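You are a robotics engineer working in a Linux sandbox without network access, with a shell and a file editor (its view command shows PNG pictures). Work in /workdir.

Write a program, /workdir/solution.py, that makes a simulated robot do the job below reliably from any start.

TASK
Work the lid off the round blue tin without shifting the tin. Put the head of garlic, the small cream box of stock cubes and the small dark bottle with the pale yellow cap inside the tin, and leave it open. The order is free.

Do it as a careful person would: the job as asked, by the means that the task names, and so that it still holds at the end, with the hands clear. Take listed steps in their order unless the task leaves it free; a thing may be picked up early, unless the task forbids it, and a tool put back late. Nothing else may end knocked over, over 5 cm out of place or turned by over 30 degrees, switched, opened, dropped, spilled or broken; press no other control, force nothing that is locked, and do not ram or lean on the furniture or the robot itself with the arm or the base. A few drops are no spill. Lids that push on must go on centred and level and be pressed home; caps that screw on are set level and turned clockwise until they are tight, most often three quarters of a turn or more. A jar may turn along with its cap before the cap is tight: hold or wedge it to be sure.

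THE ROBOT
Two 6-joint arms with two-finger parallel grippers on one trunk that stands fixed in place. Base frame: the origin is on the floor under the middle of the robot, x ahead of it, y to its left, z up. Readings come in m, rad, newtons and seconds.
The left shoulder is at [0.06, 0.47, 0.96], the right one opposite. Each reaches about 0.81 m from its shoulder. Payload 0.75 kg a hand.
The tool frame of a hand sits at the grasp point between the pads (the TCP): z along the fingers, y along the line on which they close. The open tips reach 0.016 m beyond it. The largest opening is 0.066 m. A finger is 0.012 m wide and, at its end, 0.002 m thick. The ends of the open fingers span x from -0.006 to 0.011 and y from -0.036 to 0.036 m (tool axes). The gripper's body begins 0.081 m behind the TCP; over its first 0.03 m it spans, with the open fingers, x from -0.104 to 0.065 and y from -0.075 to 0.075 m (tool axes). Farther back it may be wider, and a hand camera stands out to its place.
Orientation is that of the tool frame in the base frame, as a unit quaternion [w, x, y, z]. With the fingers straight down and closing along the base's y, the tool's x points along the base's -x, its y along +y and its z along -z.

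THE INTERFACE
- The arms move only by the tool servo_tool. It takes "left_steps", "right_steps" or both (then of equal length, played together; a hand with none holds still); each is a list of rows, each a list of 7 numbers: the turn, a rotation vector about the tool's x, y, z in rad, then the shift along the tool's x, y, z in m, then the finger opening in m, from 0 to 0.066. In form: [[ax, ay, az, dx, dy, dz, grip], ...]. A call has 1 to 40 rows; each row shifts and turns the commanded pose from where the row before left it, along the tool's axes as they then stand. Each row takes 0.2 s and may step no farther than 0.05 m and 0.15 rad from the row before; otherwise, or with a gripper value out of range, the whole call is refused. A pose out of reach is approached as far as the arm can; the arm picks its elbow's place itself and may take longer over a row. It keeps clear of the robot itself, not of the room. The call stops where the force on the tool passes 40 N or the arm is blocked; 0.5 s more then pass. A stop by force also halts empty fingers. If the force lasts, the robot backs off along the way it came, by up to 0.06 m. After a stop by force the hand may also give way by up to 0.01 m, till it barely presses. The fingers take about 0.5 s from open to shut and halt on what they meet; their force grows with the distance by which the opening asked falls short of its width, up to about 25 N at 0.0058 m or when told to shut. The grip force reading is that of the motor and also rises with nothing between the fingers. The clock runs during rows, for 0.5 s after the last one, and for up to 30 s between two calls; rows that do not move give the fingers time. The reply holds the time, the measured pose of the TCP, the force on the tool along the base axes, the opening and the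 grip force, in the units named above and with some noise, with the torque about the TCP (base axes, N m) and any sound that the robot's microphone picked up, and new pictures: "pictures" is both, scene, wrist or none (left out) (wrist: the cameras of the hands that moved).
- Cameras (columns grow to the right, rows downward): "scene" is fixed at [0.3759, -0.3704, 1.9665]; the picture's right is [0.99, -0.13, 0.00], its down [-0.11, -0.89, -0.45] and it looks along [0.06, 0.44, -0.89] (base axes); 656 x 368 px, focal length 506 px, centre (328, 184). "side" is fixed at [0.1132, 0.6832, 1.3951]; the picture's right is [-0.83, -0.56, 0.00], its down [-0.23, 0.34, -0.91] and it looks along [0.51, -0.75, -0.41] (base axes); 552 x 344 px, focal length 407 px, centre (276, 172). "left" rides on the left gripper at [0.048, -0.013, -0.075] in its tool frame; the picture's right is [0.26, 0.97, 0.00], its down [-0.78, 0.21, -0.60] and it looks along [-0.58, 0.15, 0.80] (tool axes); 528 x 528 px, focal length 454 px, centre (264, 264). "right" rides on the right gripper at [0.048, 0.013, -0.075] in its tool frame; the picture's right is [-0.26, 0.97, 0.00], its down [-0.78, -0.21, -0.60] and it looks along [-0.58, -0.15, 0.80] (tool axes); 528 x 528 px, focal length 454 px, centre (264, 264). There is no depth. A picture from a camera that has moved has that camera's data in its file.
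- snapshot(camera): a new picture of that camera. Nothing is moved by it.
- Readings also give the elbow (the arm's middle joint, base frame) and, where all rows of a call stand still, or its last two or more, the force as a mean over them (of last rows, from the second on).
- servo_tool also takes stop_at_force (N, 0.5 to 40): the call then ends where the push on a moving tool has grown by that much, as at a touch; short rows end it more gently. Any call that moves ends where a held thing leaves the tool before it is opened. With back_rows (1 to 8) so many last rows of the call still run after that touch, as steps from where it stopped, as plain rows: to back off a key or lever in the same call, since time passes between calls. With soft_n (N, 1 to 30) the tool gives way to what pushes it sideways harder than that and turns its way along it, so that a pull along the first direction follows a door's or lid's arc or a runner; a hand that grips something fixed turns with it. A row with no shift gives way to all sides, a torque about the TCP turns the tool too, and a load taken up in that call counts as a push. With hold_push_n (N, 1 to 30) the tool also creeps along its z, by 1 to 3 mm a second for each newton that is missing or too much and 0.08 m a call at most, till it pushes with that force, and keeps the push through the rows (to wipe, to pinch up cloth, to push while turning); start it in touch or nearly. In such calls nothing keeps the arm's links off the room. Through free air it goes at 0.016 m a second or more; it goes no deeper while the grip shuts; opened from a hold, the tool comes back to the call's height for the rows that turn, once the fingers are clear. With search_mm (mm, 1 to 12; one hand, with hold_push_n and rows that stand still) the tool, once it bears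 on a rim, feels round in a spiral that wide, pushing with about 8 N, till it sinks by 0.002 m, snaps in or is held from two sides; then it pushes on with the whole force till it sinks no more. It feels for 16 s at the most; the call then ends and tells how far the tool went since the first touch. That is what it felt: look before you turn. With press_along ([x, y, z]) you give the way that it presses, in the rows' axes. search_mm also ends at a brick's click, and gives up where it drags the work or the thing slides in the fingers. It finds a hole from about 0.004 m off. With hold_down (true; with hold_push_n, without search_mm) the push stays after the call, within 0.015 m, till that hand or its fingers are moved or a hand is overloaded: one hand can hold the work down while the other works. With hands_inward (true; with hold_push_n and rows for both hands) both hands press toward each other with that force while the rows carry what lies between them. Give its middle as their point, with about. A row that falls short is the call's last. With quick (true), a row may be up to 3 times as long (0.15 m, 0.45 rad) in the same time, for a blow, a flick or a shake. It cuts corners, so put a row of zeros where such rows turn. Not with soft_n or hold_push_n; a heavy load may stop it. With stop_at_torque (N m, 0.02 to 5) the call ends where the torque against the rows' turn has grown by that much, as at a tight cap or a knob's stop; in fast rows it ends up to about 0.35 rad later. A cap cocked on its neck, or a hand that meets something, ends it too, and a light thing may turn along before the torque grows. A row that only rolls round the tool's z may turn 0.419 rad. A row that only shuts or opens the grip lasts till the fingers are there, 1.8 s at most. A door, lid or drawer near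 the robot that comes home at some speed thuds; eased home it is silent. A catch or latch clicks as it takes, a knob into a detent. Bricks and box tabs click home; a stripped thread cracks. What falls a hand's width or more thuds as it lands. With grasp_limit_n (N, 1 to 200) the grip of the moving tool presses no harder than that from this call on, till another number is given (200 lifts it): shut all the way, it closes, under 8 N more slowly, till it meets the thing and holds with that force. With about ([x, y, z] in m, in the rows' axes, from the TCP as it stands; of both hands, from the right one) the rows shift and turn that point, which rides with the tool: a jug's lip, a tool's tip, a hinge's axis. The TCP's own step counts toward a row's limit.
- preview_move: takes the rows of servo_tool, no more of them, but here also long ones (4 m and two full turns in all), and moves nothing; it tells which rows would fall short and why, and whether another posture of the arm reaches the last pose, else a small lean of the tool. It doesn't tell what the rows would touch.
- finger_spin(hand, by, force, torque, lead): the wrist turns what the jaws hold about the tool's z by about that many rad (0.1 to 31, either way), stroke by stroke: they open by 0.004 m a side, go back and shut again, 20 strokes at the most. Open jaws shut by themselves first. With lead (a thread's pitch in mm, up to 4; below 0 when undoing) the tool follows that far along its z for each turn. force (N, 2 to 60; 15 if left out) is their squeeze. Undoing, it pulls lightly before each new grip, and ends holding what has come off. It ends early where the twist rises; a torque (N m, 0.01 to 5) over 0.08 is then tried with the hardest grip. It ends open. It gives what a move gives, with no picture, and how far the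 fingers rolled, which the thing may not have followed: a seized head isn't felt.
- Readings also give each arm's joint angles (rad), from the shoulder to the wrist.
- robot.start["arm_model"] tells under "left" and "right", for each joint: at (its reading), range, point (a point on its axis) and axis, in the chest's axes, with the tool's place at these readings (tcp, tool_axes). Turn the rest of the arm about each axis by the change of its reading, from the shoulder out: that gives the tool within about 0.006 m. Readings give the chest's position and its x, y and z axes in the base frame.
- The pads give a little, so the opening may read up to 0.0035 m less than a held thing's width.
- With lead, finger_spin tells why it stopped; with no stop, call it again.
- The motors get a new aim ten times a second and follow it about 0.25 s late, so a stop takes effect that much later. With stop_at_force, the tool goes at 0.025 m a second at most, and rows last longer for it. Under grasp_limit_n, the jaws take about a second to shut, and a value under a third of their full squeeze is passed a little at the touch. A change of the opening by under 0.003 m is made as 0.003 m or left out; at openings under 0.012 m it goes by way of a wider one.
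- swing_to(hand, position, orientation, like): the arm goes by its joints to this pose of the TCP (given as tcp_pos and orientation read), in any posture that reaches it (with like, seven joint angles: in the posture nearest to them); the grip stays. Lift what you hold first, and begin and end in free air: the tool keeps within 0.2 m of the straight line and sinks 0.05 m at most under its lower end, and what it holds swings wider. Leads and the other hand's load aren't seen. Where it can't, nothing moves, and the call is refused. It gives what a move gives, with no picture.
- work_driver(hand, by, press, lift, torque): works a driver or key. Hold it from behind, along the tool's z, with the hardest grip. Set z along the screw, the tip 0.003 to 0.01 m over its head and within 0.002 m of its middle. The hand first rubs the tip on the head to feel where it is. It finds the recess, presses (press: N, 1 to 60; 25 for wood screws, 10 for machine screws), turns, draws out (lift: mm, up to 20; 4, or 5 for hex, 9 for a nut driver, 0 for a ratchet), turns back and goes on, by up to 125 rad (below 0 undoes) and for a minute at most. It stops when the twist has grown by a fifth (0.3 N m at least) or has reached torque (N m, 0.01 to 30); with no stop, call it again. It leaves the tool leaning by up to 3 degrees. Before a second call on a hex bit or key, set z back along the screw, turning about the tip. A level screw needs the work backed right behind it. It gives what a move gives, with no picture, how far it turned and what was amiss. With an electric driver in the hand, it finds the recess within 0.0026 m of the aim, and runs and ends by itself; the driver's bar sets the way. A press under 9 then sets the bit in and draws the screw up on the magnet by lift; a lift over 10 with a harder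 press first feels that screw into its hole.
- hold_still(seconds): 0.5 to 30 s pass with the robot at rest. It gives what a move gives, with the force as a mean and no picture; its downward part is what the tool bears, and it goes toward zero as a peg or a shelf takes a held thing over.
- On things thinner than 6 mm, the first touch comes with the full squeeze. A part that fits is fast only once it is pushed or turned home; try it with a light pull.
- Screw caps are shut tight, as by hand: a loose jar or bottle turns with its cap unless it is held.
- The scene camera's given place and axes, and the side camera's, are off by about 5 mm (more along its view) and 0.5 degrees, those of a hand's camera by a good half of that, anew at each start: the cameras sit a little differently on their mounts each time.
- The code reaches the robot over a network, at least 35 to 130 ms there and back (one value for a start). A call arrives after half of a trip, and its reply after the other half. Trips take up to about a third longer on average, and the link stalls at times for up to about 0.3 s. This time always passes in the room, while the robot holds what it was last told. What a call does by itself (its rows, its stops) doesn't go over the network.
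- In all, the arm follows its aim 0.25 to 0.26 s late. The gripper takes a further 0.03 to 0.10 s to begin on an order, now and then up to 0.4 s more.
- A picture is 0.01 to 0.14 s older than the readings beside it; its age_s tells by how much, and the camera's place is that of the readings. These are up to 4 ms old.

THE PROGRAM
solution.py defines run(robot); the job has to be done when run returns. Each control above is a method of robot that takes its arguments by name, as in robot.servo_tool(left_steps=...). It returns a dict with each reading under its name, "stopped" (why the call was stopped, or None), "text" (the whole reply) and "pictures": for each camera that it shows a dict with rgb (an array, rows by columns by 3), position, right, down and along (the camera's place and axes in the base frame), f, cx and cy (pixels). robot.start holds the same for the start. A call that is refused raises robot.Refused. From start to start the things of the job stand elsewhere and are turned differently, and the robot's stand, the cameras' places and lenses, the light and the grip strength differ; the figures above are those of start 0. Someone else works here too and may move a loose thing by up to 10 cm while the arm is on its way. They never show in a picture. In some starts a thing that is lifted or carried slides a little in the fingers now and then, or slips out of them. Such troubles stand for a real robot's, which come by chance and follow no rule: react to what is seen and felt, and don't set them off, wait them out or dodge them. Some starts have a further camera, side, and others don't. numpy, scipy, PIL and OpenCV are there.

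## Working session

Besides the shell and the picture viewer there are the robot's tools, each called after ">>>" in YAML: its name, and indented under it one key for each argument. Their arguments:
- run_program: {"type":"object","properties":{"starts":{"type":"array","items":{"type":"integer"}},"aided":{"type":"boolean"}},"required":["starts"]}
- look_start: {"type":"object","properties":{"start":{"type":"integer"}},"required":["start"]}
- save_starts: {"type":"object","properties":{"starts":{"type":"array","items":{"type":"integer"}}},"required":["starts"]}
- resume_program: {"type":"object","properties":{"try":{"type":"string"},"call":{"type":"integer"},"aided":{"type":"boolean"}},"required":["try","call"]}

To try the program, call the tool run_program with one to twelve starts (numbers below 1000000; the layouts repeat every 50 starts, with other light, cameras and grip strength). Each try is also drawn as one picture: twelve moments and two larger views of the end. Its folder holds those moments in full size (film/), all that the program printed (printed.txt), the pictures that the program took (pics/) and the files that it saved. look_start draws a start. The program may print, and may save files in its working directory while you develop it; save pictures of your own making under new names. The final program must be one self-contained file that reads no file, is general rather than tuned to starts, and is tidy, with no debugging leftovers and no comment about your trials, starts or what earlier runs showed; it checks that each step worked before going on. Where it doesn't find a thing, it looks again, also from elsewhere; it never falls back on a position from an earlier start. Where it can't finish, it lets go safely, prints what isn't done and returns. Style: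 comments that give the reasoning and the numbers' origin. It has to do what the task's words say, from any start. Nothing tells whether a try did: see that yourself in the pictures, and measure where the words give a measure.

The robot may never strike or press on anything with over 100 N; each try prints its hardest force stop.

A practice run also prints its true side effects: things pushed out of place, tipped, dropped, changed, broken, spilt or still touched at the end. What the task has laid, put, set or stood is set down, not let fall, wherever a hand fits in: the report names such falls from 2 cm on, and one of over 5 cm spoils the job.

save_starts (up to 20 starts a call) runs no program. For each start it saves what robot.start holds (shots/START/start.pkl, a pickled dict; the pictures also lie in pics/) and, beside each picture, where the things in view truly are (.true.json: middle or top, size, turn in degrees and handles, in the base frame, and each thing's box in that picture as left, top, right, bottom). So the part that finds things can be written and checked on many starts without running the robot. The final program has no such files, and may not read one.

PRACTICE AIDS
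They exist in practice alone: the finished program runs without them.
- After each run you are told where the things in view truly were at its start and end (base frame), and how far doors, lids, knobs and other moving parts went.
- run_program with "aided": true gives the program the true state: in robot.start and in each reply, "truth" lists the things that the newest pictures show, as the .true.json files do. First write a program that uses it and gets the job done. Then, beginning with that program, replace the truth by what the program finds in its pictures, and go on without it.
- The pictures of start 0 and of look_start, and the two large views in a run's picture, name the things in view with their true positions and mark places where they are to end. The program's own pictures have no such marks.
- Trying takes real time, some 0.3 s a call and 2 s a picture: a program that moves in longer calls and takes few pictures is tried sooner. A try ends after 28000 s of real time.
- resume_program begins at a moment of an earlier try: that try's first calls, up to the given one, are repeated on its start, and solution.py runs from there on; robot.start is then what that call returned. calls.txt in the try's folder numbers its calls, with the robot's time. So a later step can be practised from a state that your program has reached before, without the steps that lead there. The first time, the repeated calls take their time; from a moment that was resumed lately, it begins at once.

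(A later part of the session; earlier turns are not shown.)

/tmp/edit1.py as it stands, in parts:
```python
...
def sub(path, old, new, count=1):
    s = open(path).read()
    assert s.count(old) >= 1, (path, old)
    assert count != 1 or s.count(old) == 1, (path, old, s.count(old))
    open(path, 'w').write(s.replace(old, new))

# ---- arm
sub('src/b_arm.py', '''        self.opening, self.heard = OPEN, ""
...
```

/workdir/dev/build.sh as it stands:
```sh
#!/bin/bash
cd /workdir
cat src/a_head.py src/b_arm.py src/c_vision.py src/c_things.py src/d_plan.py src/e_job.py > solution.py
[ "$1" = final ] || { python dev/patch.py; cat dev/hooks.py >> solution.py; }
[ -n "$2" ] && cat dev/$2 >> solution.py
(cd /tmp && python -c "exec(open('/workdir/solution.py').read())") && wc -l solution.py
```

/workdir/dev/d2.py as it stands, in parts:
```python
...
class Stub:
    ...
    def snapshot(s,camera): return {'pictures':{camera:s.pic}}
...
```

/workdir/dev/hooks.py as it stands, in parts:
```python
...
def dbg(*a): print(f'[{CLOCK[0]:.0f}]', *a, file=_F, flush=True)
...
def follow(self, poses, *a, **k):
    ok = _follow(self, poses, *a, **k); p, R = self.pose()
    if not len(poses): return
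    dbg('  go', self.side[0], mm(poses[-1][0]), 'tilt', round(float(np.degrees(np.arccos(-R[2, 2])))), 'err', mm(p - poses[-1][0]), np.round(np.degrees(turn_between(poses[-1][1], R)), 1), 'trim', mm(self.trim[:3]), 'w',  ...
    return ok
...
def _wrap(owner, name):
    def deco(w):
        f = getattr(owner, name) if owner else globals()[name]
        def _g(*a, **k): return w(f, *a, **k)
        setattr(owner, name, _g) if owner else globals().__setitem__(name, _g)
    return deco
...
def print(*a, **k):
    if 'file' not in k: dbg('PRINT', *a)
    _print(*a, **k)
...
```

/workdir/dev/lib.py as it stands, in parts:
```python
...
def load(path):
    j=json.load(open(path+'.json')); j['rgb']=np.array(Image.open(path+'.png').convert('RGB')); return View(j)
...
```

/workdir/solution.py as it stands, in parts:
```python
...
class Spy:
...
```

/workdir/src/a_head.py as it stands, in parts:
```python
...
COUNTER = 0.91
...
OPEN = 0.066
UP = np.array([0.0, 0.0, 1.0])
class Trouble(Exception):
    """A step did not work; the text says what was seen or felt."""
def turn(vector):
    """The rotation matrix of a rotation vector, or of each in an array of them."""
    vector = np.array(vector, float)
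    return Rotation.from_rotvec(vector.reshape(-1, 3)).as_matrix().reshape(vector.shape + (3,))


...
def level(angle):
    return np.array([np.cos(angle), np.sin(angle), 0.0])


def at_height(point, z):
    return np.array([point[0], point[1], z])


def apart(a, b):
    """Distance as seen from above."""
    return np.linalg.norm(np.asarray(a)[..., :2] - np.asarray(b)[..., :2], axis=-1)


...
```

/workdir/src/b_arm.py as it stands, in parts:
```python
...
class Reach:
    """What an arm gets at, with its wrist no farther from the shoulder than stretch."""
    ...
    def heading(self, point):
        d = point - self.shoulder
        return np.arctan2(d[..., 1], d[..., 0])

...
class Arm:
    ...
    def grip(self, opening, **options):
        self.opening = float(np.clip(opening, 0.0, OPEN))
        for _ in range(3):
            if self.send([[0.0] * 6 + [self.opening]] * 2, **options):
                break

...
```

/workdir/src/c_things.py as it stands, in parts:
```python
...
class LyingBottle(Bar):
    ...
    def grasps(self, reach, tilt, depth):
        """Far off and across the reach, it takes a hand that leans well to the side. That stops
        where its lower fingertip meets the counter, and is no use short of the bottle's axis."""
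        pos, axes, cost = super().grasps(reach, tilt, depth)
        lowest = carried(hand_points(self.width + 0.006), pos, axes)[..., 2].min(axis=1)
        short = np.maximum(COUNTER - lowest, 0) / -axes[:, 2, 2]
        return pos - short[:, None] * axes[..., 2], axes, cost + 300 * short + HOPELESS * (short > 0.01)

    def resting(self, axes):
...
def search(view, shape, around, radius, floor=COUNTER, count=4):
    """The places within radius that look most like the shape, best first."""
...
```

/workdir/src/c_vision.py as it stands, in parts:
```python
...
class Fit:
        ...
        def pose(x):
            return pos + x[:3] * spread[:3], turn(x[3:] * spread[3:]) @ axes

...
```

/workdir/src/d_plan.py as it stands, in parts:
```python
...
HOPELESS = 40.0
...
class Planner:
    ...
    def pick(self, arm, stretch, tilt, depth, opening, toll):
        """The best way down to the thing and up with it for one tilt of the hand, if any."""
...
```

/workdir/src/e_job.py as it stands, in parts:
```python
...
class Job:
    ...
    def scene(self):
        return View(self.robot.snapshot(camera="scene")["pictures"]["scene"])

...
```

```bash
cd /workdir && cat > /tmp/e9.py <<'EOF'
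exec(open('/tmp/edit1.py').read().split('# ---- arm')[0])
sub('src/c_things.py', '''        return pos - short[:, None] * axes[..., 2], axes, cost + 300 * short + HOPELESS * (short > 0.01)
''', '''        cost = cost + 300 * short + HOPELESS * (short > 0.01)
        return pos - short[:, None] * axes[..., 2], axes, cost
''')
EOF
python /tmp/e9.py
cat > dev/topple.py <<'EOF'


# ---- dev: lay the bottle down sideways once, to practise picking it up again
_DONE = []
@_wrap(Job, 'put_in')
def _w(f, s, name, thing, pick, grasp):
    if type(thing) is Bottle and not _DONE:
        _DONE.append(1)
        arm = pick.arm; pos, axes = grasp
        h = level(Reach(arm).heading(thing.pos))
        right = np.cross(h, UP)
        sign = 1.0 if (thing.pos - s.tin) @ right > 0 else -1.0
        if sign < 0 and apart(thing.pos + 0.12 * right, s.tin) > 0.16: sign = 1.0
        foot = at_height(thing.pos, COUNTER) + sign * 0.019 * right
        way = []
        for a in (0.15, 0.3, 0.45, 0.55):
            R = turn(sign * a * h)
            way.append((foot + R @ (pos - foot) + 0.004 * UP, R @ axes))
        dbg('TOPPLE', sign)
        arm.follow(way, 0.015)
        arm.grip(OPEN)
        p, A = arm.pose()
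        arm.follow([(p - 0.04 * A[:, 2] + 0.03 * UP, A), (p - 0.05 * A[:, 2] + 0.08 * UP, axes)])
        raise Trouble("dev: toppled")
    return f(s, name, thing, pick, grasp)
EOF
dev/build.sh hooks topple.py; ls runs | tail -5; cat runs/023*/*/printed.txt 2>/dev/null | head -30; python - <<'EOF'
import json,glob
for s in range(20):
    fs=glob.glob(f'/workdir/shots/{s}/pics/*scene.true.json')
    if not fs: continue
    t=json.load(open(fs[0]))
    t=t['things'] if isinstance(t,dict) else t
    d={o['name']:o for o in t}
    import numpy as np
    b=d.get('bottle of vanilla essence'); l=d.get('lid')
    if b: print(s, np.round(b['centre'],3), 'dist L', round(float(np.hypot(b['centre'][0]-0.06,b['centre'][1]-0.47)),3), 'dist R', round(float(np.hypot(b['centre'][0]-0.06,b['centre'][1]+0.47)),3), np.round(l['centre'],3))
EOF
```

```text
1759 solution.py
023_start206
023_start208
023_start209
023_start213
023_start215
0 [0.748 0.17  0.965] dist L 0.751 dist R 0.94 [0.49  0.03  0.998]
1 [0.662 0.217 0.965] dist L 0.653 dist R 0.913 [0.44  0.08  0.998]
2 [0.672 0.048 0.965] dist L 0.743 dist R 0.802 [ 0.44  -0.12   0.998]
3 [0.659 0.102 0.965] dist L 0.703 dist R 0.828 [ 0.49  -0.07   0.998]
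4 [0.613 0.181 0.965] dist L 0.624 dist R 0.854 [0.44  0.08  0.998]
5 [0.601 0.017 0.965] dist L 0.706 dist R 0.728 [ 0.44  -0.07   0.998]
6 [0.618 0.073 0.965] dist L 0.685 dist R 0.779 [ 0.44  -0.07   0.998]
7 [0.626 0.262 0.965] dist L 0.603 dist R 0.925 [0.44  0.08  0.998]
8 [0.724 0.185 0.965] dist L 0.723 dist R 0.933 [ 0.54  -0.02   0.998]
9 [0.646 0.113 0.965] dist L 0.686 dist R 0.827 [ 0.44  -0.07   0.998]
10 [0.673 0.055 0.965] dist L 0.74 dist R 0.807 [ 0.49  -0.07   0.998]
11 [0.58  0.045 0.965] dist L 0.672 dist R 0.732 [ 0.44  -0.02   0.998]
12 [0.635 0.167 0.965] dist L 0.65 dist R 0.858 [ 0.49  -0.02   0.998]
13 [0.592 0.202 0.965] dist L 0.596 dist R 0.857 [0.44  0.08  0.998]Traceback (most recent call last):
  File "<stdin>", line 10, in <module>
TypeError: 'NoneType' object is not subscriptable
```

>>> run_program:
  starts: [253,256,259,262,258,251]
  aided: true

```text
start 253: the program ran to its end; ended at 149 s after 115 calls; force stops 0; side effects: biscuit tin/cap on the floor; picture: runs/024_start253/film.png
truly, at the start (base frame, m): biscuit tin middle [0.49, -0.07, 0.952], turned -90.0 degrees; bottle of vanilla essence middle [0.659, 0.102, 0.965], turned 124.0 degrees; head of garlic middle [0.371, -0.268, 0.933], turned -132.0 degrees; box of stock cubes middle [0.587, 0.183, 0.935], turned 137.0 degrees; lid middle [0.49, -0.07, 0.998], turned -90.0 degrees
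truly, at the end (base frame, m): biscuit tin middle [0.492, -0.068, 0.952], turned -90.0 degrees; bottle of vanilla essence middle [0.659, 0.102, 0.965], turned 124.0 degrees; head of garlic middle [0.371, -0.268, 0.933], turned -132.0 degrees; box of stock cubes middle [0.587, 0.183, 0.935], turned 137.0 degrees; rice cooker lever middle [0.533, -0.462, 0.974], slid to -0.0 (shut 0.0, open 0.016); rice cooker lid middle [0.69, -0.44, 1.135], turned -90.0 degrees
truly, parts that move: rice cooker lever slides from 0 (shut) to 16 (open) mm: -0 at the start, -0 to -0 on the way, -0 at the end; third counter drawer slides from 0 (shut) to 370 (open) mm: 0 at the start, 0 to 0 on the way, 0 at the end; second counter drawer slides from 0 (shut) to 370 (open) mm: 0 at the start, 0 to 0 on the way, 0 at the end
Trouble with the lid: the left arm stopped: the held thing left the tool.
Trouble with the lid: the blue lid is nowhere to be seen.
Trouble with the lid: the blue lid is nowhere to be seen.
Trouble with the lid: the blue lid is nowhere to be seen.
Trouble with the lid: the blue lid is nowhere to be seen.
Trouble with the lid: the blue lid is nowhere to be seen.
Not done: the tin is not open, the box of stock cubes is not in the tin, the head of garlic is not in the tin, the small bottle is not in the tin.

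start 256: the program ran to its end; ended at 330 s after 199 calls; force stops 0; side effects: none; picture: runs/024_start256/film.png
truly, at the start (base frame, m): biscuit tin middle [0.44, -0.07, 0.952], turned -90.0 degrees; bottle of vanilla essence middle [0.618, 0.073, 0.965], turned 58.0 degrees; head of garlic middle [0.394, -0.297, 0.933], turned 177.0 degrees; box of stock cubes middle [0.368, 0.167, 0.935], turned 32.0 degrees; lid middle [0.44, -0.07, 0.998], turned -90.0 degrees
truly, at the end (base frame, m): biscuit tin middle [0.439, -0.069, 0.952], turned -90.0 degrees; bottle of vanilla essence middle [0.476, -0.073, 0.933], turned 37.0 degrees; head of garlic middle [0.408, -0.12, 0.937], turned -122.0 degrees; box of stock cubes middle [0.414, -0.044, 0.939], turned -56.0 degrees; rice cooker lever middle [0.489, -0.453, 0.974], slid to -0.0 (shut 0.0, open 0.016); lid middle [0.505, 0.388, 0.93], turned -46.0 degrees; rice cooker lid middle [0.649, -0.441, 1.135], turned -93.0 degrees; rice cooker pot middle [0.647, -0.44, 1.033], turned -93.0 degrees; rice cooker middle [0.641, -0.441, 1.005], turned -85.0 degrees
truly, parts that move: third counter drawer slides from 0 (shut) to 370 (open) mm: 0 at the start, 0 to 0 on the way, 0 at the end; second counter drawer slides from 0 (shut) to 370 (open) mm: 0 at the start, 0 to 0 on the way, 0 at the end; rice cooker lever slides from 0 (shut) to 16 (open) mm: -0 at the start, -0 to -0 on the way, -0 at the end; first counter drawer slides from 0 (shut) to 370 (open) mm: 0 at the start, 0 to 0 on the way, 0 at the end
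Trouble with the head of garlic: the fingers shut to 0 mm, not on the head of garlic.
Trouble with the small bottle: dev: toppled.
Trouble with the small bottle: the small bottle is no longer where it was seen.
Done.

start 259: the program ran to its end; ended at 555 s after 346 calls; force stops 0; side effects: none; picture: runs/024_start259/film.png
truly, at the start (base frame, m): biscuit tin middle [0.44, -0.07, 0.952], turned -90.0 degrees; bottle of vanilla essence middle [0.646, 0.113, 0.965], turned -108.0 degrees; head of garlic middle [0.312, -0.258, 0.933], turned -65.0 degrees; box of stock cubes middle [0.432, 0.25, 0.935], turned 43.0 degrees; lid middle [0.44, -0.07, 0.998], turned -90.0 degrees
truly, at the end (base frame, m): biscuit tin middle [0.442, -0.067, 0.952], turned -90.0 degrees; bottle of vanilla essence middle [0.481, -0.061, 0.933], turned -134.0 degrees; head of garlic middle [0.434, -0.112, 0.937], turned -46.0 degrees; box of stock cubes middle [0.42, -0.035, 0.939], turned -69.0 degrees; rice cooker lever middle [0.483, -0.462, 0.974], slid to -0.0 (shut 0.0, open 0.016); lid middle [0.49, 0.474, 0.93], turned -35.0 degrees; rice cooker lid middle [0.64, -0.44, 1.135], turned -90.0 degrees; rice cooker pot middle [0.64, -0.44, 1.033], turned -90.0 degrees; rice cooker middle [0.634, -0.441, 1.005], turned -82.0 degrees
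truly, parts that move: rice cooker lever slides from 0 (shut) to 16 (open) mm: -0 at the start, -0 to -0 on the way, -0 at the end; third counter drawer slides from 0 (shut) to 370 (open) mm: 0 at the start, 0 to 0 on the way, 0 at the end
Trouble with the lid: the fingers do not get down to the knob.
Trouble with the small bottle: dev: toppled.
Trouble with the small bottle: the small bottle is no longer where it was seen.
Trouble with the small bottle: the way down into the tin is blocked for the small bottle.
Trouble with the small bottle: the way down into the tin is blocked for the small bottle.
Trouble with the small bottle: the way down into the tin is blocked for the small bottle.
Done.

start 262: the program ran to its end; ended at 343 s after 199 calls; force stops 0; side effects: none; picture: runs/024_start262/film.png
truly, at the start (base frame, m): biscuit tin middle [0.49, -0.02, 0.952], turned -90.0 degrees; bottle of vanilla essence middle [0.635, 0.167, 0.965], turned -96.0 degrees; head of garlic middle [0.407, -0.273, 0.933], turned 102.0 degrees; box of stock cubes middle [0.512, 0.271, 0.935], turned -152.0 degrees; rice cooker lever middle [0.533, -0.412, 0.974], slid to -0.0 (shut 0.0, open 0.016); lid middle [0.49, -0.02, 0.998], turned -90.0 degrees; rice cooker lid middle [0.69, -0.39, 1.135], turned -90.0 degrees; rice cooker pot middle [0.69, -0.39, 1.033], turned -90.0 degrees; rice cooker middle [0.684, -0.391, 1.005], turned -82.0 degrees
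truly, at the end (base frame, m): biscuit tin middle [0.487, -0.025, 0.952], turned -89.0 degrees; bottle of vanilla essence middle [0.519, -0.041, 0.956], turned -102.0 degrees; head of garlic middle [0.461, -0.06, 0.937], turned 146.0 degrees; box of stock cubes middle [0.463, 0.007, 0.939], turned 133.0 degrees; lid middle [0.548, 0.517, 0.93], turned -35.0 degrees
truly, parts that move: rice cooker lever slides from 0 (shut) to 16 (open) mm: -0 at the start, -0 to -0 on the way, -0 at the end; third counter drawer slides from 0 (shut) to 370 (open) mm: 0 at the start, 0 to 0 on the way, 0 at the end; second counter drawer slides from 0 (shut) to 370 (open) mm: 0 at the start, 0 to 0 on the way, 0 at the end
Trouble with the box of stock cubes: the box of stock cubes is no longer where it was seen.
Trouble with the small bottle: dev: toppled.
Trouble with the small bottle: the small bottle is no longer where it was seen.
Done.

start 258: the program ran to its end; ended at 421 s after 258 calls; force stops 0; side effects: none; picture: runs/024_start258/film.png
truly, at the start (base frame, m): biscuit tin middle [0.54, -0.02, 0.952], turned -90.0 degrees; bottle of vanilla essence middle [0.724, 0.185, 0.965], turned -46.0 degrees; head of garlic middle [0.517, -0.21, 0.933], turned -176.0 degrees; box of stock cubes middle [0.583, 0.179, 0.935], turned 124.0 degrees; rice cooker lever middle [0.583, -0.412, 0.974], slid to -0.0 (shut 0.0, open 0.016); lid middle [0.54, -0.02, 0.998], turned -90.0 degrees; rice cooker lid middle [0.74, -0.39, 1.135], turned -90.0 degrees
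truly, at the end (base frame, m): biscuit tin middle [0.538, -0.022, 0.952], turned -91.0 degrees; bottle of vanilla essence middle [0.709, 0.129, 0.929], turned -22.0 degrees; head of garlic middle [0.502, -0.041, 0.937], turned -155.0 degrees; box of stock cubes middle [0.52, 0.005, 0.939], turned 135.0 degrees; rice cooker lever middle [0.583, -0.412, 0.974], slid to -0.0 (shut 0.0, open 0.016); lid middle [0.605, 0.438, 0.93], turned -57.0 degrees
truly, parts that move: rice cooker lever slides from 0 (shut) to 16 (open) mm: -0 at the start, -0 to -0 on the way, -0 at the end; third counter drawer slides from 0 (shut) to 370 (open) mm: 0 at the start, 0 to 0 on the way, 0 at the end; second counter drawer slides from 0 (shut) to 370 (open) mm: 0 at the start, 0 to 0 on the way, 0 at the end; fourth counter drawer slides from 0 (shut) to 370 (open) mm: 0 at the start, 0 to 0 on the way, 0 at the end
Trouble with the small bottle: dev: toppled.
Trouble with the small bottle: the small bottle is no longer where it was seen.
Trouble with the small bottle: the way down into the tin is blocked for the small bottle.
Trouble with the small bottle: the way down into the tin is blocked for the small bottle.
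Trouble with the small bottle: there is no safe way to bring the small bottle from where it is.
Trouble with the small bottle: there is no safe way to bring the small bottle from where it is.
Not done: the small bottle is not in the tin.

start 251: the program ran to its end; ended at 314 s after 198 calls; force stops 0; side effects: none; picture: runs/024_start251/film.png
truly, at the start (base frame, m): biscuit tin middle [0.44, 0.08, 0.952], turned -90.0 degrees; bottle of vanilla essence middle [0.662, 0.217, 0.965], turned -179.0 degrees; head of garlic middle [0.357, -0.103, 0.933], turned 124.0 degrees; box of stock cubes middle [0.425, 0.311, 0.935], turned 15.0 degrees; lid middle [0.44, 0.08, 0.998], turned -90.0 degrees; rice cooker lever middle [0.483, -0.312, 0.974], slid to -0.0 (shut 0.0, open 0.016); rice cooker lid middle [0.64, -0.29, 1.135], turned -90.0 degrees; rice cooker pot middle [0.64, -0.29, 1.033], turned -90.0 degrees; rice cooker middle [0.634, -0.291, 1.005], turned -82.0 degrees
truly, at the end (base frame, m): biscuit tin middle [0.441, 0.081, 0.952], turned -90.0 degrees; bottle of vanilla essence middle [0.475, 0.089, 0.933], turned 110.0 degrees; head of garlic middle [0.459, 0.015, 0.936], turned 7.0 degrees; box of stock cubes middle [0.42, 0.123, 0.939], turned -71.0 degrees; lid middle [0.505, 0.549, 0.93], turned -32.0 degrees; rice cooker lever middle [0.483, -0.312, 0.974], slid to -0.0 (shut 0.0, open 0.016); rice cooker lid middle [0.64, -0.29, 1.135], turned -90.0 degrees
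truly, parts that move: rice cooker lever slides from 0 (shut) to 16 (open) mm: -0 at the start, -0 to -0 on the way, -0 at the end; third counter drawer slides from 0 (shut) to 370 (open) mm: 0 at the start, 0 to 0 on the way, 0 at the end; second counter drawer slides from 0 (shut) to 370 (open) mm: 0 at the start, 0 to 0 on the way, 0 at the end; fourth counter drawer slides from 0 (shut) to 370 (open) mm: 0 at the start, 0 to 0 on the way, 0 at the end
Trouble with the head of garlic: the head of garlic is no longer where it was seen.
Trouble with the small bottle: dev: toppled.
Trouble with the small bottle: the small bottle is no longer where it was seen.
Done.
```

View /workdir/runs/024_start253/film.png

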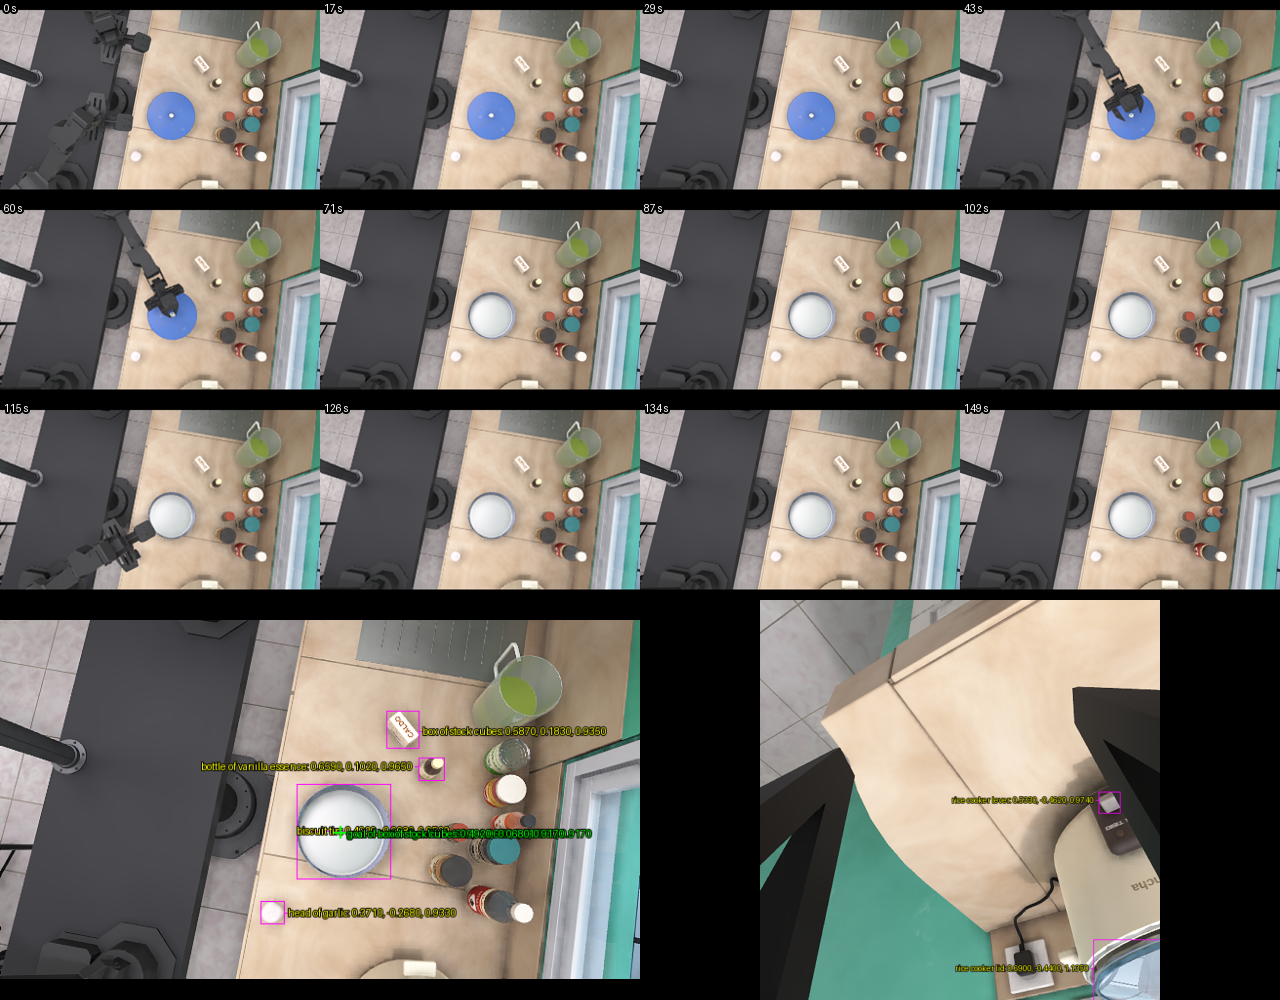

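```bash
cd /workdir && ls runs/024_start253 runs/024_start253/film; grep -v "  see" runs/024_start253/dbg.txt | head -90; sed -n 30,75p runs/024_start253/calls.txt
```

```text
runs/024_start253:
calls.txt
dbg.txt
film
film.png
log.pkl
moves.pkl
pics
printed.txt
solution.py

runs/024_start253/film:
00_0s.png
01_17s.png
02_29s.png
03_43s.png
04_60s.png
05_71s.png
06_87s.png
07_102s.png
08_115s.png
09_126s.png
10_134s.png
11_149s.png
[9]   go r [ 444.2 -157.7 1131.1] tilt 17 err [ 0.6  0.4 -2.5] [-0.6 -0.8 -0.2] trim [0. 0. 0.] w 0.0661
[11]   go r [ 388.3  -84.4 1127.9] tilt 19 err [ 0.6  1.3 -3.4] [-1.1 -0.8 -0.3] trim [0. 0. 0.] w 0.0661
[14]   go r [ 407.3 -127.2 1141.8] tilt 15 err [-1.1  2.8 -6.7] [-1.3 -0.4  0.1] trim [0. 0. 0.] w 0.0661
[17]   go r [ 270. -520. 1170.] tilt 9 err [-2.3  1.8 -1.1] [ 0.  -0.5  0. ] trim [0. 0. 0.] w 0.0661
[20]   go l [ 365.6  -20.7 1098.6] tilt 32 err [-1.4 -0.9 -9.4] [ 1.1 -0.3 -0.1] trim [0. 0. 0.] w 0.0661
[23]   go l [ 450.9   59.4 1102.6] tilt 30 err [-0.1 -0.3 -6.6] [ 1.1 -0.2  0.1] trim [0. 0. 0.] w 0.0661
[25]   go l [ 399.    27.7 1116.5] tilt 27 err [-0.5 -1.3 -6.9] [ 1.1 -0.5 -0.1] trim [0. 0. 0.] w 0.0661
[29]   go l [ 270.  520. 1170.] tilt 9 err [-1.1 -1.9 -0.6] [ 0.  -0.  -0.1] trim [0. 0. 0.] w 0.0661
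[29] READY [495.3 -66.6 995. ] scene err [ 5.3  3.4 -0. ] [(np.float64(0.52), array([ 0.4,  0.1,  0.2, -0.9, -0.6,  2.3]), array([1.2, 4.4, 4.4])), (np.float64(0.54), array([-0.7,  0.2, -0. ,  3.8, -0.1, -4.3]), array([ 7.9, -3.4,  2. ]))]
[34]   go l [ 358.1  383.2 1201.6] tilt 6 err [ 0.4 -1.1 -3. ] [0.3 0.1 0.2] trim [0. 0. 0.] w 0.0661
[34] SPOT [ 20. 500. -85.]
[38]   go l [ 471.4  -36.9 1047.6] tilt 50 err [-1.1  1.5 -3.9] [ 0.6 -0.8 -0. ] trim [0. 0. 0.] w 0.0661
[39]   go l [ 492.3  -64.  1086. ] tilt 50 err [-0.5  0.3 -9.8] [ 1.4 -0.2  0.1] trim [0. 0. 0.] w 0.0661
[41]   go l [ 492.3  -64.  1056. ] tilt 49 err [-1.   0.5 -9.7] [ 1.4 -0.2 -0.1] trim [0. 0. 0.] w 0.0661
[43]   go l [ 492.3  -64.  1056. ] tilt 51 err [1.6 0.5 1.3] [ 0.  -0.3  0.2] trim [-1.   0.5 -9.7] w 0.0661
[44]   cr l [ 492.3  -64.  1052. ] err [1.7 0.3 0.8]
[45]   cr l [ 492.3  -64.  1048. ] err [ 1.8  0.3 -0.3]
[46]   cr l [ 492.3  -64.  1044. ] err [1.3 0.8 0.3]
[47]   cr l [ 492.3  -64.  1040. ] err [1.6 0.7 3.8]
[48]   cr l [ 492.3  -64.  1036. ] err [1.5 0.8 2.7]
[49]   cr l [ 492.3  -64.  1032. ] err [1.5 0.7 2.5]
[50]   cr l [ 492.3  -64.  1028. ] err [1.2 1.  1.9]
[52]   cr l [ 492.3  -64.  1024. ] err [0.9 0.5 2.6]
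[52]   cr l [ 492.3  -64.  1020. ] err [1.2 0.8 3.5]
[54]   cr l [ 492.3  -64.  1016. ] err [1.3 0.7 5.4]
[55]   cr l [ 492.3  -64.  1016. ] err [1.1 0.9 4.5]
[55] DOWN 4.5 (0.0,)  w 0.0661
[56]   go l [ 493.4  -63.1 1020.5] tilt 51 err [ 1.2  1.  -0.6] [-0.1  0.1  0.3] trim [-1.   0.5 -9.7] w 0.0661
[57] HEARD ['heard: pop']
[57]   grip l 0.0 0.0201
[60]   go l [ 494.4  -61.7 1049.2] tilt 51 err [0.3 0.1 2.1] [-0.1 -0.1  0.1] trim [-1.   0.5 -9.7] w 0.0201
[62]   go l [ 491.7  -58.5 1094.2] tilt 50 err [ 0.8 -0.7 -1.8] [ 0.3  0.1 -0.1] trim [-1.   0.5 -9.7] w 0.0198
[66] STOP servo_tool stopped in row 17 (left hand): the held thing left the tool; the commanded pose is now the measured one
[66] PRINT Trouble with the lid: the left arm stopped: the held thing left the tool.
[69] HEARD ['heard: thud']
[69]   go l [ 270.  520. 1170.] tilt 9 err [-1.3 -1.1  1.3] [-0.3 -0.2  0.2] trim [0. 0. 0.] w 0.0
[71]   grip l 0.066 0.0657
[73]   go l [ 362.8  380.6 1201.6] tilt 6 err [ 1.1 -2.3 -0.4] [ 0.3  0.1 -0. ] trim [0. 0. 0.] w 0.0657
[75]   go l [ 373.5  237.  1201.6] tilt 6 err [ 0.2 -3.1 -1.5] [ 0.5 -0.1  0.1] trim [0. 0. 0.] w 0.0657
[76]   go l [ 341.7  135.5 1190. ] tilt 16 err [ 2.2 -3.1 -3.7] [ 0.8 -0.5  0.1] trim [0. 0. 0.] w 0.0657
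[80]   go l [ 270.  520. 1170.] tilt 8 err [-0.3 -1.1 -0.5] [-0.3  0.1 -0.2] trim [0. 0. 0.] w 0.0657
[82]   go r [ 365.  -326.2 1201.6] tilt 6 err [-0.9  3.6 -2.7] [-0.7 -0.2 -0.2] trim [0. 0. 0.] w 0.0661
[84]   go r [ 368.1 -185.1 1191.8] tilt 9 err [-0.7  3.6 -4. ] [-0.8 -0.5 -0.2] trim [0. 0. 0.] w 0.0661
[84] PRINT Trouble with the lid: the blue lid is nowhere to be seen.
[87]   go r [ 270. -520. 1170.] tilt 9 err [-1.7  1.9 -3.1] [ 0.  -0.4  0.1] trim [0. 0. 0.] w 0.0661
[89]   go l [ 362.8  380.6 1201.6] tilt 5 err [ 0.2 -1.8 -1.5] [0.3 0.3 0.1] trim [0. 0. 0.] w 0.0657
[90]   go l [ 373.5  237.  1201.6] tilt 6 err [ 0.6 -2.4 -2.6] [ 0.5 -0.1  0.2] trim [0. 0. 0.] w 0.0657
[92]   go l [ 341.7  135.5 1190. ] tilt 16 err [ 1.7 -3.6 -5. ] [ 1.1 -0.4  0.2] trim [0. 0. 0.] w 0.0657
[95]   go l [ 270.  520. 1170.] tilt 9 err [-2.  -1.5 -0.2] [-0.2 -0.1  0.1] trim [0. 0. 0.] w 0.0657
[97]   go r [ 365.  -326.2 1201.6] tilt 6 err [-1.3  3.8 -2.9] [-0.6 -0.2 -0.1] trim [0. 0. 0.] w 0.0661
[99]   go r [ 368.1 -185.1 1191.8] tilt 9 err [-0.6  2.5 -4.8] [-0.8 -0.4 -0.2] trim [0. 0. 0.] w 0.0661
[99] PRINT Trouble with the lid: the blue lid is nowhere to be seen.
[102]   go r [ 270. -520. 1170.] tilt 9 err [-1.8  1.7 -2.8] [ 0.1 -0.1 -0. ] trim [0. 0. 0.] w 0.0661
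[104]   go l [ 362.8  380.6 1201.6] tilt 5 err [ 0.8 -2.8 -2.1] [0.2 0.3 0. ] trim [0. 0. 0.] w 0.0657
[106]   go l [ 373.5  237.  1201.6] tilt 5 err [-0.3 -4.1 -2.3] [0.5 0.  0.1] trim [0. 0. 0.] w 0.0657
[108]   go l [ 341.7  135.5 1190. ] tilt 16 err [ 1.2 -3.  -4.4] [ 1.  -0.4  0.2] trim [0. 0. 0.] w 0.0657
[111]   go l [ 270.  520. 1170.] tilt 9 err [-1.5 -2.  -0.1] [-0.4 -0.3  0.1] trim [0. 0. 0.] w 0.0657
[113]   go r [ 365.  -326.2 1201.6] tilt 6 err [ 0.1  2.7 -4. ] [-0.4 -0.2 -0.2] trim [0. 0. 0.] w 0.0661
[115]   go r [ 368.1 -185.1 1191.8] tilt 9 err [ 1.4  4.7 -5.8] [-0.7 -0.4 -0.2] trim [0. 0. 0.] w 0.0661
[115] PRINT Trouble with the lid: the blue lid is nowhere to be seen.
[118]   go r [ 270. -520. 1170.] tilt 9 err [-2.7  2.5 -1.2] [ 0.1 -0.5  0.1] trim [0. 0. 0.] w 0.0661
[120]   go l [ 362.8  380.6 1201.6] tilt 5 err [ 1.  -2.6 -1.3] [0.4 0.2 0.2] trim [0. 0. 0.] w 0.0657
[122]   go l [ 373.5  237.  1201.6] tilt 6 err [ 0.9 -2.2 -2. ] [ 0.6 -0.2  0.1] trim [0. 0. 0.] w 0.0657
[123]   go l [ 341.7  135.5 1190. ] tilt 16 err [ 1.2 -3.2 -3.7] [ 0.8 -0.4  0.2] trim [0. 0. 0.] w 0.0657
[126]   go l [ 270.  520. 1170.] tilt 9 err [-0.7 -0.2  0.6] [-0.1 -0.1 -0. ] trim [0. 0. 0.] w 0.0657
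[129]   go r [ 365.  -326.2 1201.6] tilt 6 err [-1.1  2.5 -2.3] [-0.3 -0.5 -0.4] trim [0. 0. 0.] w 0.0661
[130]   go r [ 368.1 -185.1 1191.8] tilt 9 err [-1.1  5.  -4.6] [-0.8 -0.7 -0.1] trim [0. 0. 0.] w 0.0661
[130] PRINT Trouble with the lid: the blue lid is nowhere to be seen.
[133]   go r [ 270. -520. 1170.] tilt 9 err [-1.4  1.5 -2.3] [ 0.3 -0.5  0.2] trim [0. 0. 0.] w 0.0661
[136]   go l [ 362.8  380.6 1201.6] tilt 6 err [ 1.2 -2.  -0.8] [0.  0.  0.2] trim [0. 0. 0.] w 0.0657
[137]   go l [ 373.5  237.  1201.6] tilt 6 err [ 1.  -2.6 -1.4] [ 0.3 -0.1  0.1] trim [0. 0. 0.] w 0.0657
[139]   go l [ 341.7  135.5 1190. ] tilt 16 err [ 0.3 -2.8 -3. ] [ 0.8 -0.3  0.1] trim [0. 0. 0.] w 0.0657
[142]   go l [ 270.  520. 1170.] tilt 9 err [-1.5  0.5  0.4] [-0.1 -0.1  0. ] trim [0. 0. 0.] w 0.0657
[144]   go r [ 365.  -326.2 1201.6] tilt 6 err [-1.1  3.2 -1.4] [-0.8 -0.6 -0.3] trim [0. 0. 0.] w 0.0661
[146]   go r [ 368.1 -185.1 1191.8] tilt 9 err [-1.   3.8 -4.7] [-0.8 -0.4 -0.2] trim [0. 0. 0.] w 0.0661
[146] PRINT Trouble with the lid: the blue lid is nowhere to be seen.
[149]   go r [ 270. -520. 1170.] tilt 9 err [-2.   0.9 -0.8] [ 0.1 -0.4 -0.1] trim [0. 0. 0.] w 0.0661
[149] PRINT Not done: the tin is not open, the box of stock cubes is not in the tin, the head of garlic is not in the tin, the small bottle is not in the tin.
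30 47.4 s servo_tool
31 48.4 s servo_tool
32 49.4 s servo_tool
33 50.4 s servo_tool
34 51.5 s servo_tool
35 52.5 s servo_tool
36 53.5 s servo_tool
37 54.6 s servo_tool
38 55.8 s servo_tool
39 57.2 s servo_tool
40 60.3 s servo_tool
41 61.7 s servo_tool
42 66.3 s servo_tool
43 69.1 s servo_tool
44 70.9 s servo_tool
45 71.1 s snapshot
46 71.2 s snapshot
47 73.1 s servo_tool
48 73.2 s snapshot
49 74.9 s servo_tool
50 75.0 s snapshot
51 76.5 s servo_tool
52 76.7 s snapshot
53 79.7 s servo_tool
54 81.8 s servo_tool
55 81.9 s snapshot
56 83.6 s servo_tool
57 83.7 s snapshot
58 86.6 s servo_tool
59 86.7 s snapshot
60 86.8 s snapshot
61 88.7 s servo_tool
62 88.8 s snapshot
63 90.5 s servo_tool
64 90.7 s snapshot
65 92.1 s servo_tool
66 92.2 s snapshot
67 95.3 s servo_tool
68 97.4 s servo_tool
69 97.5 s snapshot
70 99.2 s servo_tool
71 99.3 s snapshot
72 102.2 s servo_tool
73 102.3 s snapshot
74 102.5 s snapshot
75 104.3 s servo_tool
```

```bash
cd /workdir && cat > dev/t37.py <<'EOF'
import glob,re
for d in sorted(glob.glob('runs/0[12]*_start*')):
    try: L=open(d+'/dbg.txt').read().split('\n')
    except: continue
    if d < 'runs/015': continue
    try: i=[k for k,l in enumerate(L) if 'SPOT' in l][0]
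    except: continue
    out=[]; g=None
    for k in range(i,len(L)):
        l=L[k]
        if 'grip l 0.0 ' in l: g=k; break
    if g is None: continue
    down=[l for l in L[i:g] if 'DOWN' in l]
    pop=[k for k in range(i,min(g+8,len(L))) if 'pop' in L[k]]
    ws=[re.search(r' w ([\d.]+)',l).group(1) for l in L[g+1:g+9] if '  go l' in l]
    tilt=[re.search(r'tilt (\d+)',l).group(1) for l in L[i:g] if 'tilt' in l][-1]
    see=[l for l in L[i:g] if 'Knob' in l]
    print(d[5:], 'tilt',tilt, 'down', down[-1].split()[2] if down else None, 'pop', 'grip' if pop and pop[0]<g else 'lift', L[g].split()[-1], ws[:5], see[-1].split('0.03')[-1] if see else '')
EOF
python dev/t37.py; tail -40 dev/hooks.py
```

```text
016_start1 tilt 12 down None pop lift 0.0202 ['0.0202', '0.0202', '0.0202', '0.0202', '0.0202']  [(1.0, [-1.3, 0.4])]
016_start2 tilt 53 down None pop lift 0.0187 ['0.0187', '0.0187', '0.0187', '0.0187', '0.0187']  [(0.67, [3.1, -2.9])]
017_start0 tilt 31 down None pop grip 0.0201 ['0.0201', '0.0201', '0.0201', '0.0201', '0.0201']  [(1.0, [0.7, -0.3])]
017_start11 tilt 33 down None pop lift 0.0199 ['0.0199', '0.0199', '0.0199', '0.0199', '0.0199']  [(1.0, [1.3, -1.4])]
017_start12 tilt 40 down None pop lift 0.02 ['0.02', '0.02', '0.02', '0.02', '0.02']  [(0.85, [0.8, -0.2])]
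017_start14 tilt 29 down None pop lift 0.0198 ['0.0198', '0.0198', '0.0198', '0.0198', '0.0198']  [(1.0, [0.4, -0.4])]
017_start2 tilt 51 down None pop grip 0.0201 ['0.0201', '0.0197', '0.0197', '0.0197', '0.0197']  [(0.67, [3.1, -3.2])]
017_start3 tilt 51 down None pop grip 0.0201 ['0.0201', '0.0199', '0.0199', '0.0199', '0.0199']  [(0.67, [4.9, -5.8])]
017_start7 tilt 13 down None pop lift 0.0201 ['0.0201', '0.0201', '0.0201', '0.0201', '0.0201']  [(1.0, [0.1, 1.1])]
017_start8 tilt 47 down None pop lift 0.0203 ['0.0203', '0.0203', '0.0203', '0.0203', '0.0203']  [(0.75, [0.4, -0.2])]
018_start13 tilt 12 down None pop lift 0.0201 ['0.0194', '0.0194', '0.019', '0.019', '0.019']  [(1.0, [0.1, -0.2])]
018_start14 tilt 30 down None pop lift 0.0198 ['0.0198', '0.0198', '0.0198', '0.0198', '0.0198']  [(1.0, [0.2, -0.3])]
018_start17 tilt 32 down None pop lift 0.0202 ['0.0202', '0.0202', '0.0202', '0.0202', '0.0202']  [(1.0, [-0.6, 0.1])]
018_start4 tilt 13 down None pop lift 0.0198 ['0.0198', '0.0198', '0.0198', '0.0198', '0.0198']  [(1.0, [-0.7, 1.3])]
018_start7 tilt 12 down None pop lift 0.0198 ['0.0194', '0.0194', '0.019', '0.019', '0.019']  [(1.0, [0.1, 1.0])]
018_start8 tilt 47 down None pop lift 0.02 ['0.02', '0.02', '0.02', '0.02', '0.02']  [(0.74, [0.2, 0.2])]
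020_start100 tilt 31 down None pop lift 0.0199 ['0.0199', '0.0199', '0.0199', '0.0199', '0.0199']  [(1.0, [-1.1, 0.9])]
020_start102 tilt 52 down None pop lift 0.0203 ['0.0203', '0.0201', '0.0201', '0.0201', '0.0203']  [(0.67, [1.7, -3.4])]
020_start103 tilt 51 down None pop lift 0.0198 ['0.0198', '0.0198', '0.0198', '0.0198', '0.0198']  [(0.7, [1.1, -0.7])]
020_start108 tilt 47 down None pop lift 0.02 ['0.02', '0.02', '0.02', '0.02', '0.02']  [(0.74, [1.0, -1.0])]
020_start110 tilt 51 down None pop lift 0.0202 ['0.0202', '0.0202', '0.0187', '0.0184', '0.0184']  [(0.67, [2.9, -2.5])]
020_start111 tilt 33 down None pop lift 0.0171 ['0.0', '0.0656', '0.0656', '0.0656', '0.0656']  [(1.0, [1.1, -0.2])]
020_start112 tilt 41 down None pop lift 0.0 ['0.0', '0.0658', '0.0658', '0.0658', '0.0658']  [(0.88, [0.9, -1.9])]
020_start114 tilt 29 down None pop grip 0.0201 ['0.0201', '0.0201', '0.0201', '0.0201', '0.0201']  [(1.0, [-0.7, 0.7])]
020_start65 tilt 14 down None pop lift 0.0201 ['0.0201', '0.0201', '0.0201', '0.0201', '0.0201']  [(1.0, [0.9, -1.1])]
020_start66 tilt 23 down None pop lift 0.0203 ['0.0203', '0.0203', '0.0203', '0.0203', '0.0203']  [(1.0, [0.1, 0.0])]
021_start104 tilt 13 down 0.3 pop grip 0.0202 ['0.0202', '0.0202', '0.0202', '0.0202', '0.0202']  [(1.0, [-1.4, -0.1])]
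021_start107 tilt 14 down -1.6 pop grip 0.0198 ['0.0198', '0.0198', '0.0199', '0.0199', '0.0199']  [(1.0, [-1.1, 1.9])]
021_start111 tilt 32 down 2.1 pop lift 0.0201 ['0.0201', '0.0201', '0.0201', '0.0201', '0.0201']  [(1.0, [1.0, 0.0])]
021_start112 tilt 40 down 1.3 pop lift 0.0196 ['0.0196', '0.0196', '0.0196', '0.0196', '0.0196']  [(0.9, [0.5, -1.9])]
021_start117 tilt 31 down 1.6 pop lift 0.0199 ['0.0199', '0.0199', '0.0199', '0.0199', '0.0199']  [(1.0, [0.1, -0.2])]
021_start152 tilt 52 down 4.9 pop grip 0.02 ['0.02', '0.02', '0.02', '0.0197', '0.0197']  [(0.67, [0.8, -2.9])]
021_start153 tilt 50 down 2.4 pop lift 0.0199 ['0.0199', '0.0199', '0.0199', '0.0199', '0.0199']  [(0.67, [1.0, -2.2])]
021_start158 tilt 47 down 0.7 pop lift 0.02 ['0.0203', '0.0203', '0.0203', '0.0203', '0.0203']  [(0.72, [-0.4, 0.1])]
022_start104 tilt 13 down 1.0 pop grip 0.0202 ['0.0202', '0.0202', '0.0202', '0.0202', '0.0202']  [(1.0, [-0.5, -0.2])]
022_start152 tilt 52 down 1.9 pop lift 0.0197 ['0.0197', '0.0197', '0.0197', '0.0197', '0.0197']  [(0.67, [0.3, -1.9])]
022_start158 tilt 48 down 1.1 pop lift 0.0197 ['0.0197', '0.0197', '0.018', '0.018', '0.018']  [(0.71, [-0.9, 0.9])]
023_start200 tilt 31 down 0.2 pop grip 0.0203 ['0.0203', '0.0203', '0.0203', '0.0202', '0.0202']  [(1.0, [-0.1, 0.0])]
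023_start201 tilt 12 down 1.3 pop grip 0.0201 ['0.0201', '0.0201', '0.0201', '0.0201', '0.0201']  [(1.0, [1.4, 0.1])]
023_start202 tilt 52 down 1.0 pop lift 0.02 ['0.02', '0.02', '0.02', '0.02', '0.02']  [(0.58, [6.3, -5.4])]
023_start203 tilt 51 down 3.8 pop lift 0.0202 ['0.0202', '0.0202', '0.0202', '0.0202', '0.0202']  [(0.71, [1.5, -2.0])]
023_start205 tilt 41 down 1.1 pop grip 0.0203 ['0.0203', '0.0203', '0.0203', '0.0203', '0.0203']  [(0.85, [-0.5, 1.1])]
023_start206 tilt 41 down 0.9 pop grip 0.0201 ['0.0201', '0.0201', '0.0201', '0.0201', '0.0201']  [(0.79, [-0.9, 0.4])]
023_start208 tilt 47 down 0.9 pop lift 0.0202 ['0.0202', '0.0202', '0.0202', '0.0202', '0.0202']  [(0.8, [1.2, -0.9])]
023_start209 tilt 42 down 3.5 pop grip 0.02 ['0.02', '0.02', '0.0199', '0.0199', '0.0199']  [(0.82, [-0.7, 0.3])]
023_start213 tilt 11 down -0.2 pop grip 0.0203 ['0.0203', '0.0203', '0.0203', '0.0203', '0.0203']  [(1.0, [-0.9, -0.1])]
023_start215 tilt 15 down -0.1 pop grip 0.0201 ['0.0201', '0.0201', '0.0201', '0.0201', '0.0201']  [(1.0, [-0.2, 0.1])]
024_start251 tilt 12 down 1.0 pop lift 0.02 ['0.02', '0.02', '0.02', '0.02', '0.02']  [(1.0, [-0.5, 0.2])]
024_start253 tilt 51 down 4.5 pop grip 0.0201 ['0.0201', '0.0198', '0.0', '0.0657']  [(0.67, [4.3, -5.4])]
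024_start256 tilt 41 down 2.7 pop grip 0.02 ['0.02', '0.02', '0.02', '0.02', '0.02']  [(0.97, [-0.5, 0.0])]
024_start258 tilt 47 down 1.3 pop grip 0.0199 ['0.0199', '0.0199', '0.0199', '0.0199', '0.0199']  [(0.72, [0.2, -0.4])]
024_start259 tilt 43 down 6.0 pop grip 0.0202 ['0.0202', '0.0202', '0.0202', '0.0202', '0.0202']  [(0.89, [0.9, 0.5])]
024_start262 tilt 40 down 1.3 pop grip 0.0201 ['0.0201', '0.0201', '0.0201', '0.0201', '0.0201']  [(0.93, [0.5, -0.0])]
    n = [n for n in KINDS if shape in KINDS[n]]; t = _tp(n[0] if n else 'lid')
    dbg('  see', len(LOG) - 1, shape.__name__, radius, [(round(float(x.score), 2), mm(x.pos - t)[:2].tolist()) for x in r[:3]]); return r
@_wrap(None, 'fit_tin')
def _w(f, view, centre):
    r = f(view, centre); dbg('  tin', len(LOG) - 1, round(float(r.quality), 2), mm(r.pos - centre), 'blue', blueness(view, centre).round(2)); return r
@_wrap(Job, 'pick_up')
def _w(f, s, name, thing, pick):
    dbg('PICK', name, pick.arm.side, 'cost', round(pick.cost, 1), 'gap', mm(pick.gap), 'open', mm(pick.opening), 'err', mm(thing.pos - _tp(name)))
    r = f(s, name, thing, pick); dbg('GOT', name, 'err', mm(thing.pos - _tp(name)), 'w', pick.arm.width); return r
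@_wrap(Job, 'put_in')
def _w(f, s, name, thing, pick, grasp):
    CUR[:] = name, s
    r = f(s, name, thing, pick, grasp); dbg('PUT', name, mm(r.pos - s.tin)); return r
CUR = []
@_wrap(None, 'set_down')
def _w(f, arm, way, *a):
    if TRUTH and len(way) == 6 and DATA: arm.look(); arm.robot.snapshot(camera='scene'); fit_tin(View(LOG[-1]['pic']), CUR[1].tin)
    r = f(arm, way, *a); z = ''
    if TRUTH and CUR: arm.look(); z = 'foot', mm(TRUTH[TN[CUR[0]]]['foot_top_z'][0] - TIN_FLOOR), 'tilt', TRUTH[TN[CUR[0]]]['tilt']
    dbg('DOWN', mm(r), a, z, 'w', arm.width); return r
@_wrap(Job, 'look_inside')
def _w(f, s, name, arm, end=None):
    r = f(s, name, arm, end); dbg('INSIDE', name, r and round(float(r.score), 2), 'true-planned', end and mm(_tp(name) - end.pos), 'tilt', TRUTH.get(TN[name], {}).get('tilt')); return r
@_wrap(Arm, 'grip')
def _w(f, s, opening, **k):
    f(s, opening, **k); dbg('  grip', s.side[0], opening, s.width)
MOVES = []
@_wrap(Arm, 'send')
def _w(f, s, rows, **k):
    q0 = s.joints.copy(); r = f(s, rows, **k)
    MOVES.append(dict(side=s.side, ok=r, q0=q0, q=s.joints.copy(), aim=inverse(s.side, *s.aim)[0], way=s.way.copy(), held=s.holds(), n=len(rows), clock=CLOCK[0], grip=not np.any(np.array(rows)[:, :6]))); return r
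_print = print
def print(*a, **k):
    if 'file' not in k: dbg('PRINT', *a)
    _print(*a, **k)
DATA = False
_run = run
def run(robot):
    try: _run(Spy(robot))
    finally: _pk.dump(LOG, open('log.pkl', 'wb')); _pk.dump(MOVES, open('moves.pkl', 'wb'))
```

```bash
cd /workdir && cat dev/ml.py; cp solution.py /tmp/solution_024.py; cat > dev/probe_knob.py <<'EOF'


# ---- dev: pictures of the knob between the fingers
def run(robot):
    robot = Spy(robot)
    for cam in ('left', 'side', 'scene'):
        try:
            r = robot.snapshot(camera=cam)
            print(cam, [(o['name'], o['centre'], o.get('tilt'), o.get('foot_top_z')) for o in (r['truth']['things'] if isinstance(r['truth'], dict) else r['truth']) if o['name'] in ('lid', 'biscuit tin')])
        except Exception as e: print(cam, e)
    print({k: v for k, v in robot.start.items() if k.startswith('left')})
EOF
dev/build.sh hooks probe_knob.py
```

```text
import sys,pickle,cv2,glob
from mont import mont
# usage: ml.py cols scale filter run...   (filter: comma list of tag parts or #index)
cols=int(sys.argv[1]); sc=float(sys.argv[2]); flt=sys.argv[3].split(',')
ims=[];lab=[]
for r in sys.argv[4:]:
  for d in sorted(glob.glob(f'runs/{r}')):
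    L=pickle.load(open(f'{d}/log.pkl','rb'))
    for i,e in enumerate(L):
        if any((f in e['tag']+' '+e['cam']) or f==f'#{i}' or f==f'#{i-len(L)}' for f in flt):
            ims.append(cv2.resize(e['pic']['rgb'][:,:,::-1],None,fx=sc,fy=sc,interpolation=cv2.INTER_AREA)); lab.append(f"{d.split('start')[1]}:{i} {e['cam'][0]}")
cv2.imwrite('dev/m.png',mont(ims,cols,lab))
print(len(ims))
1745 solution.py
```

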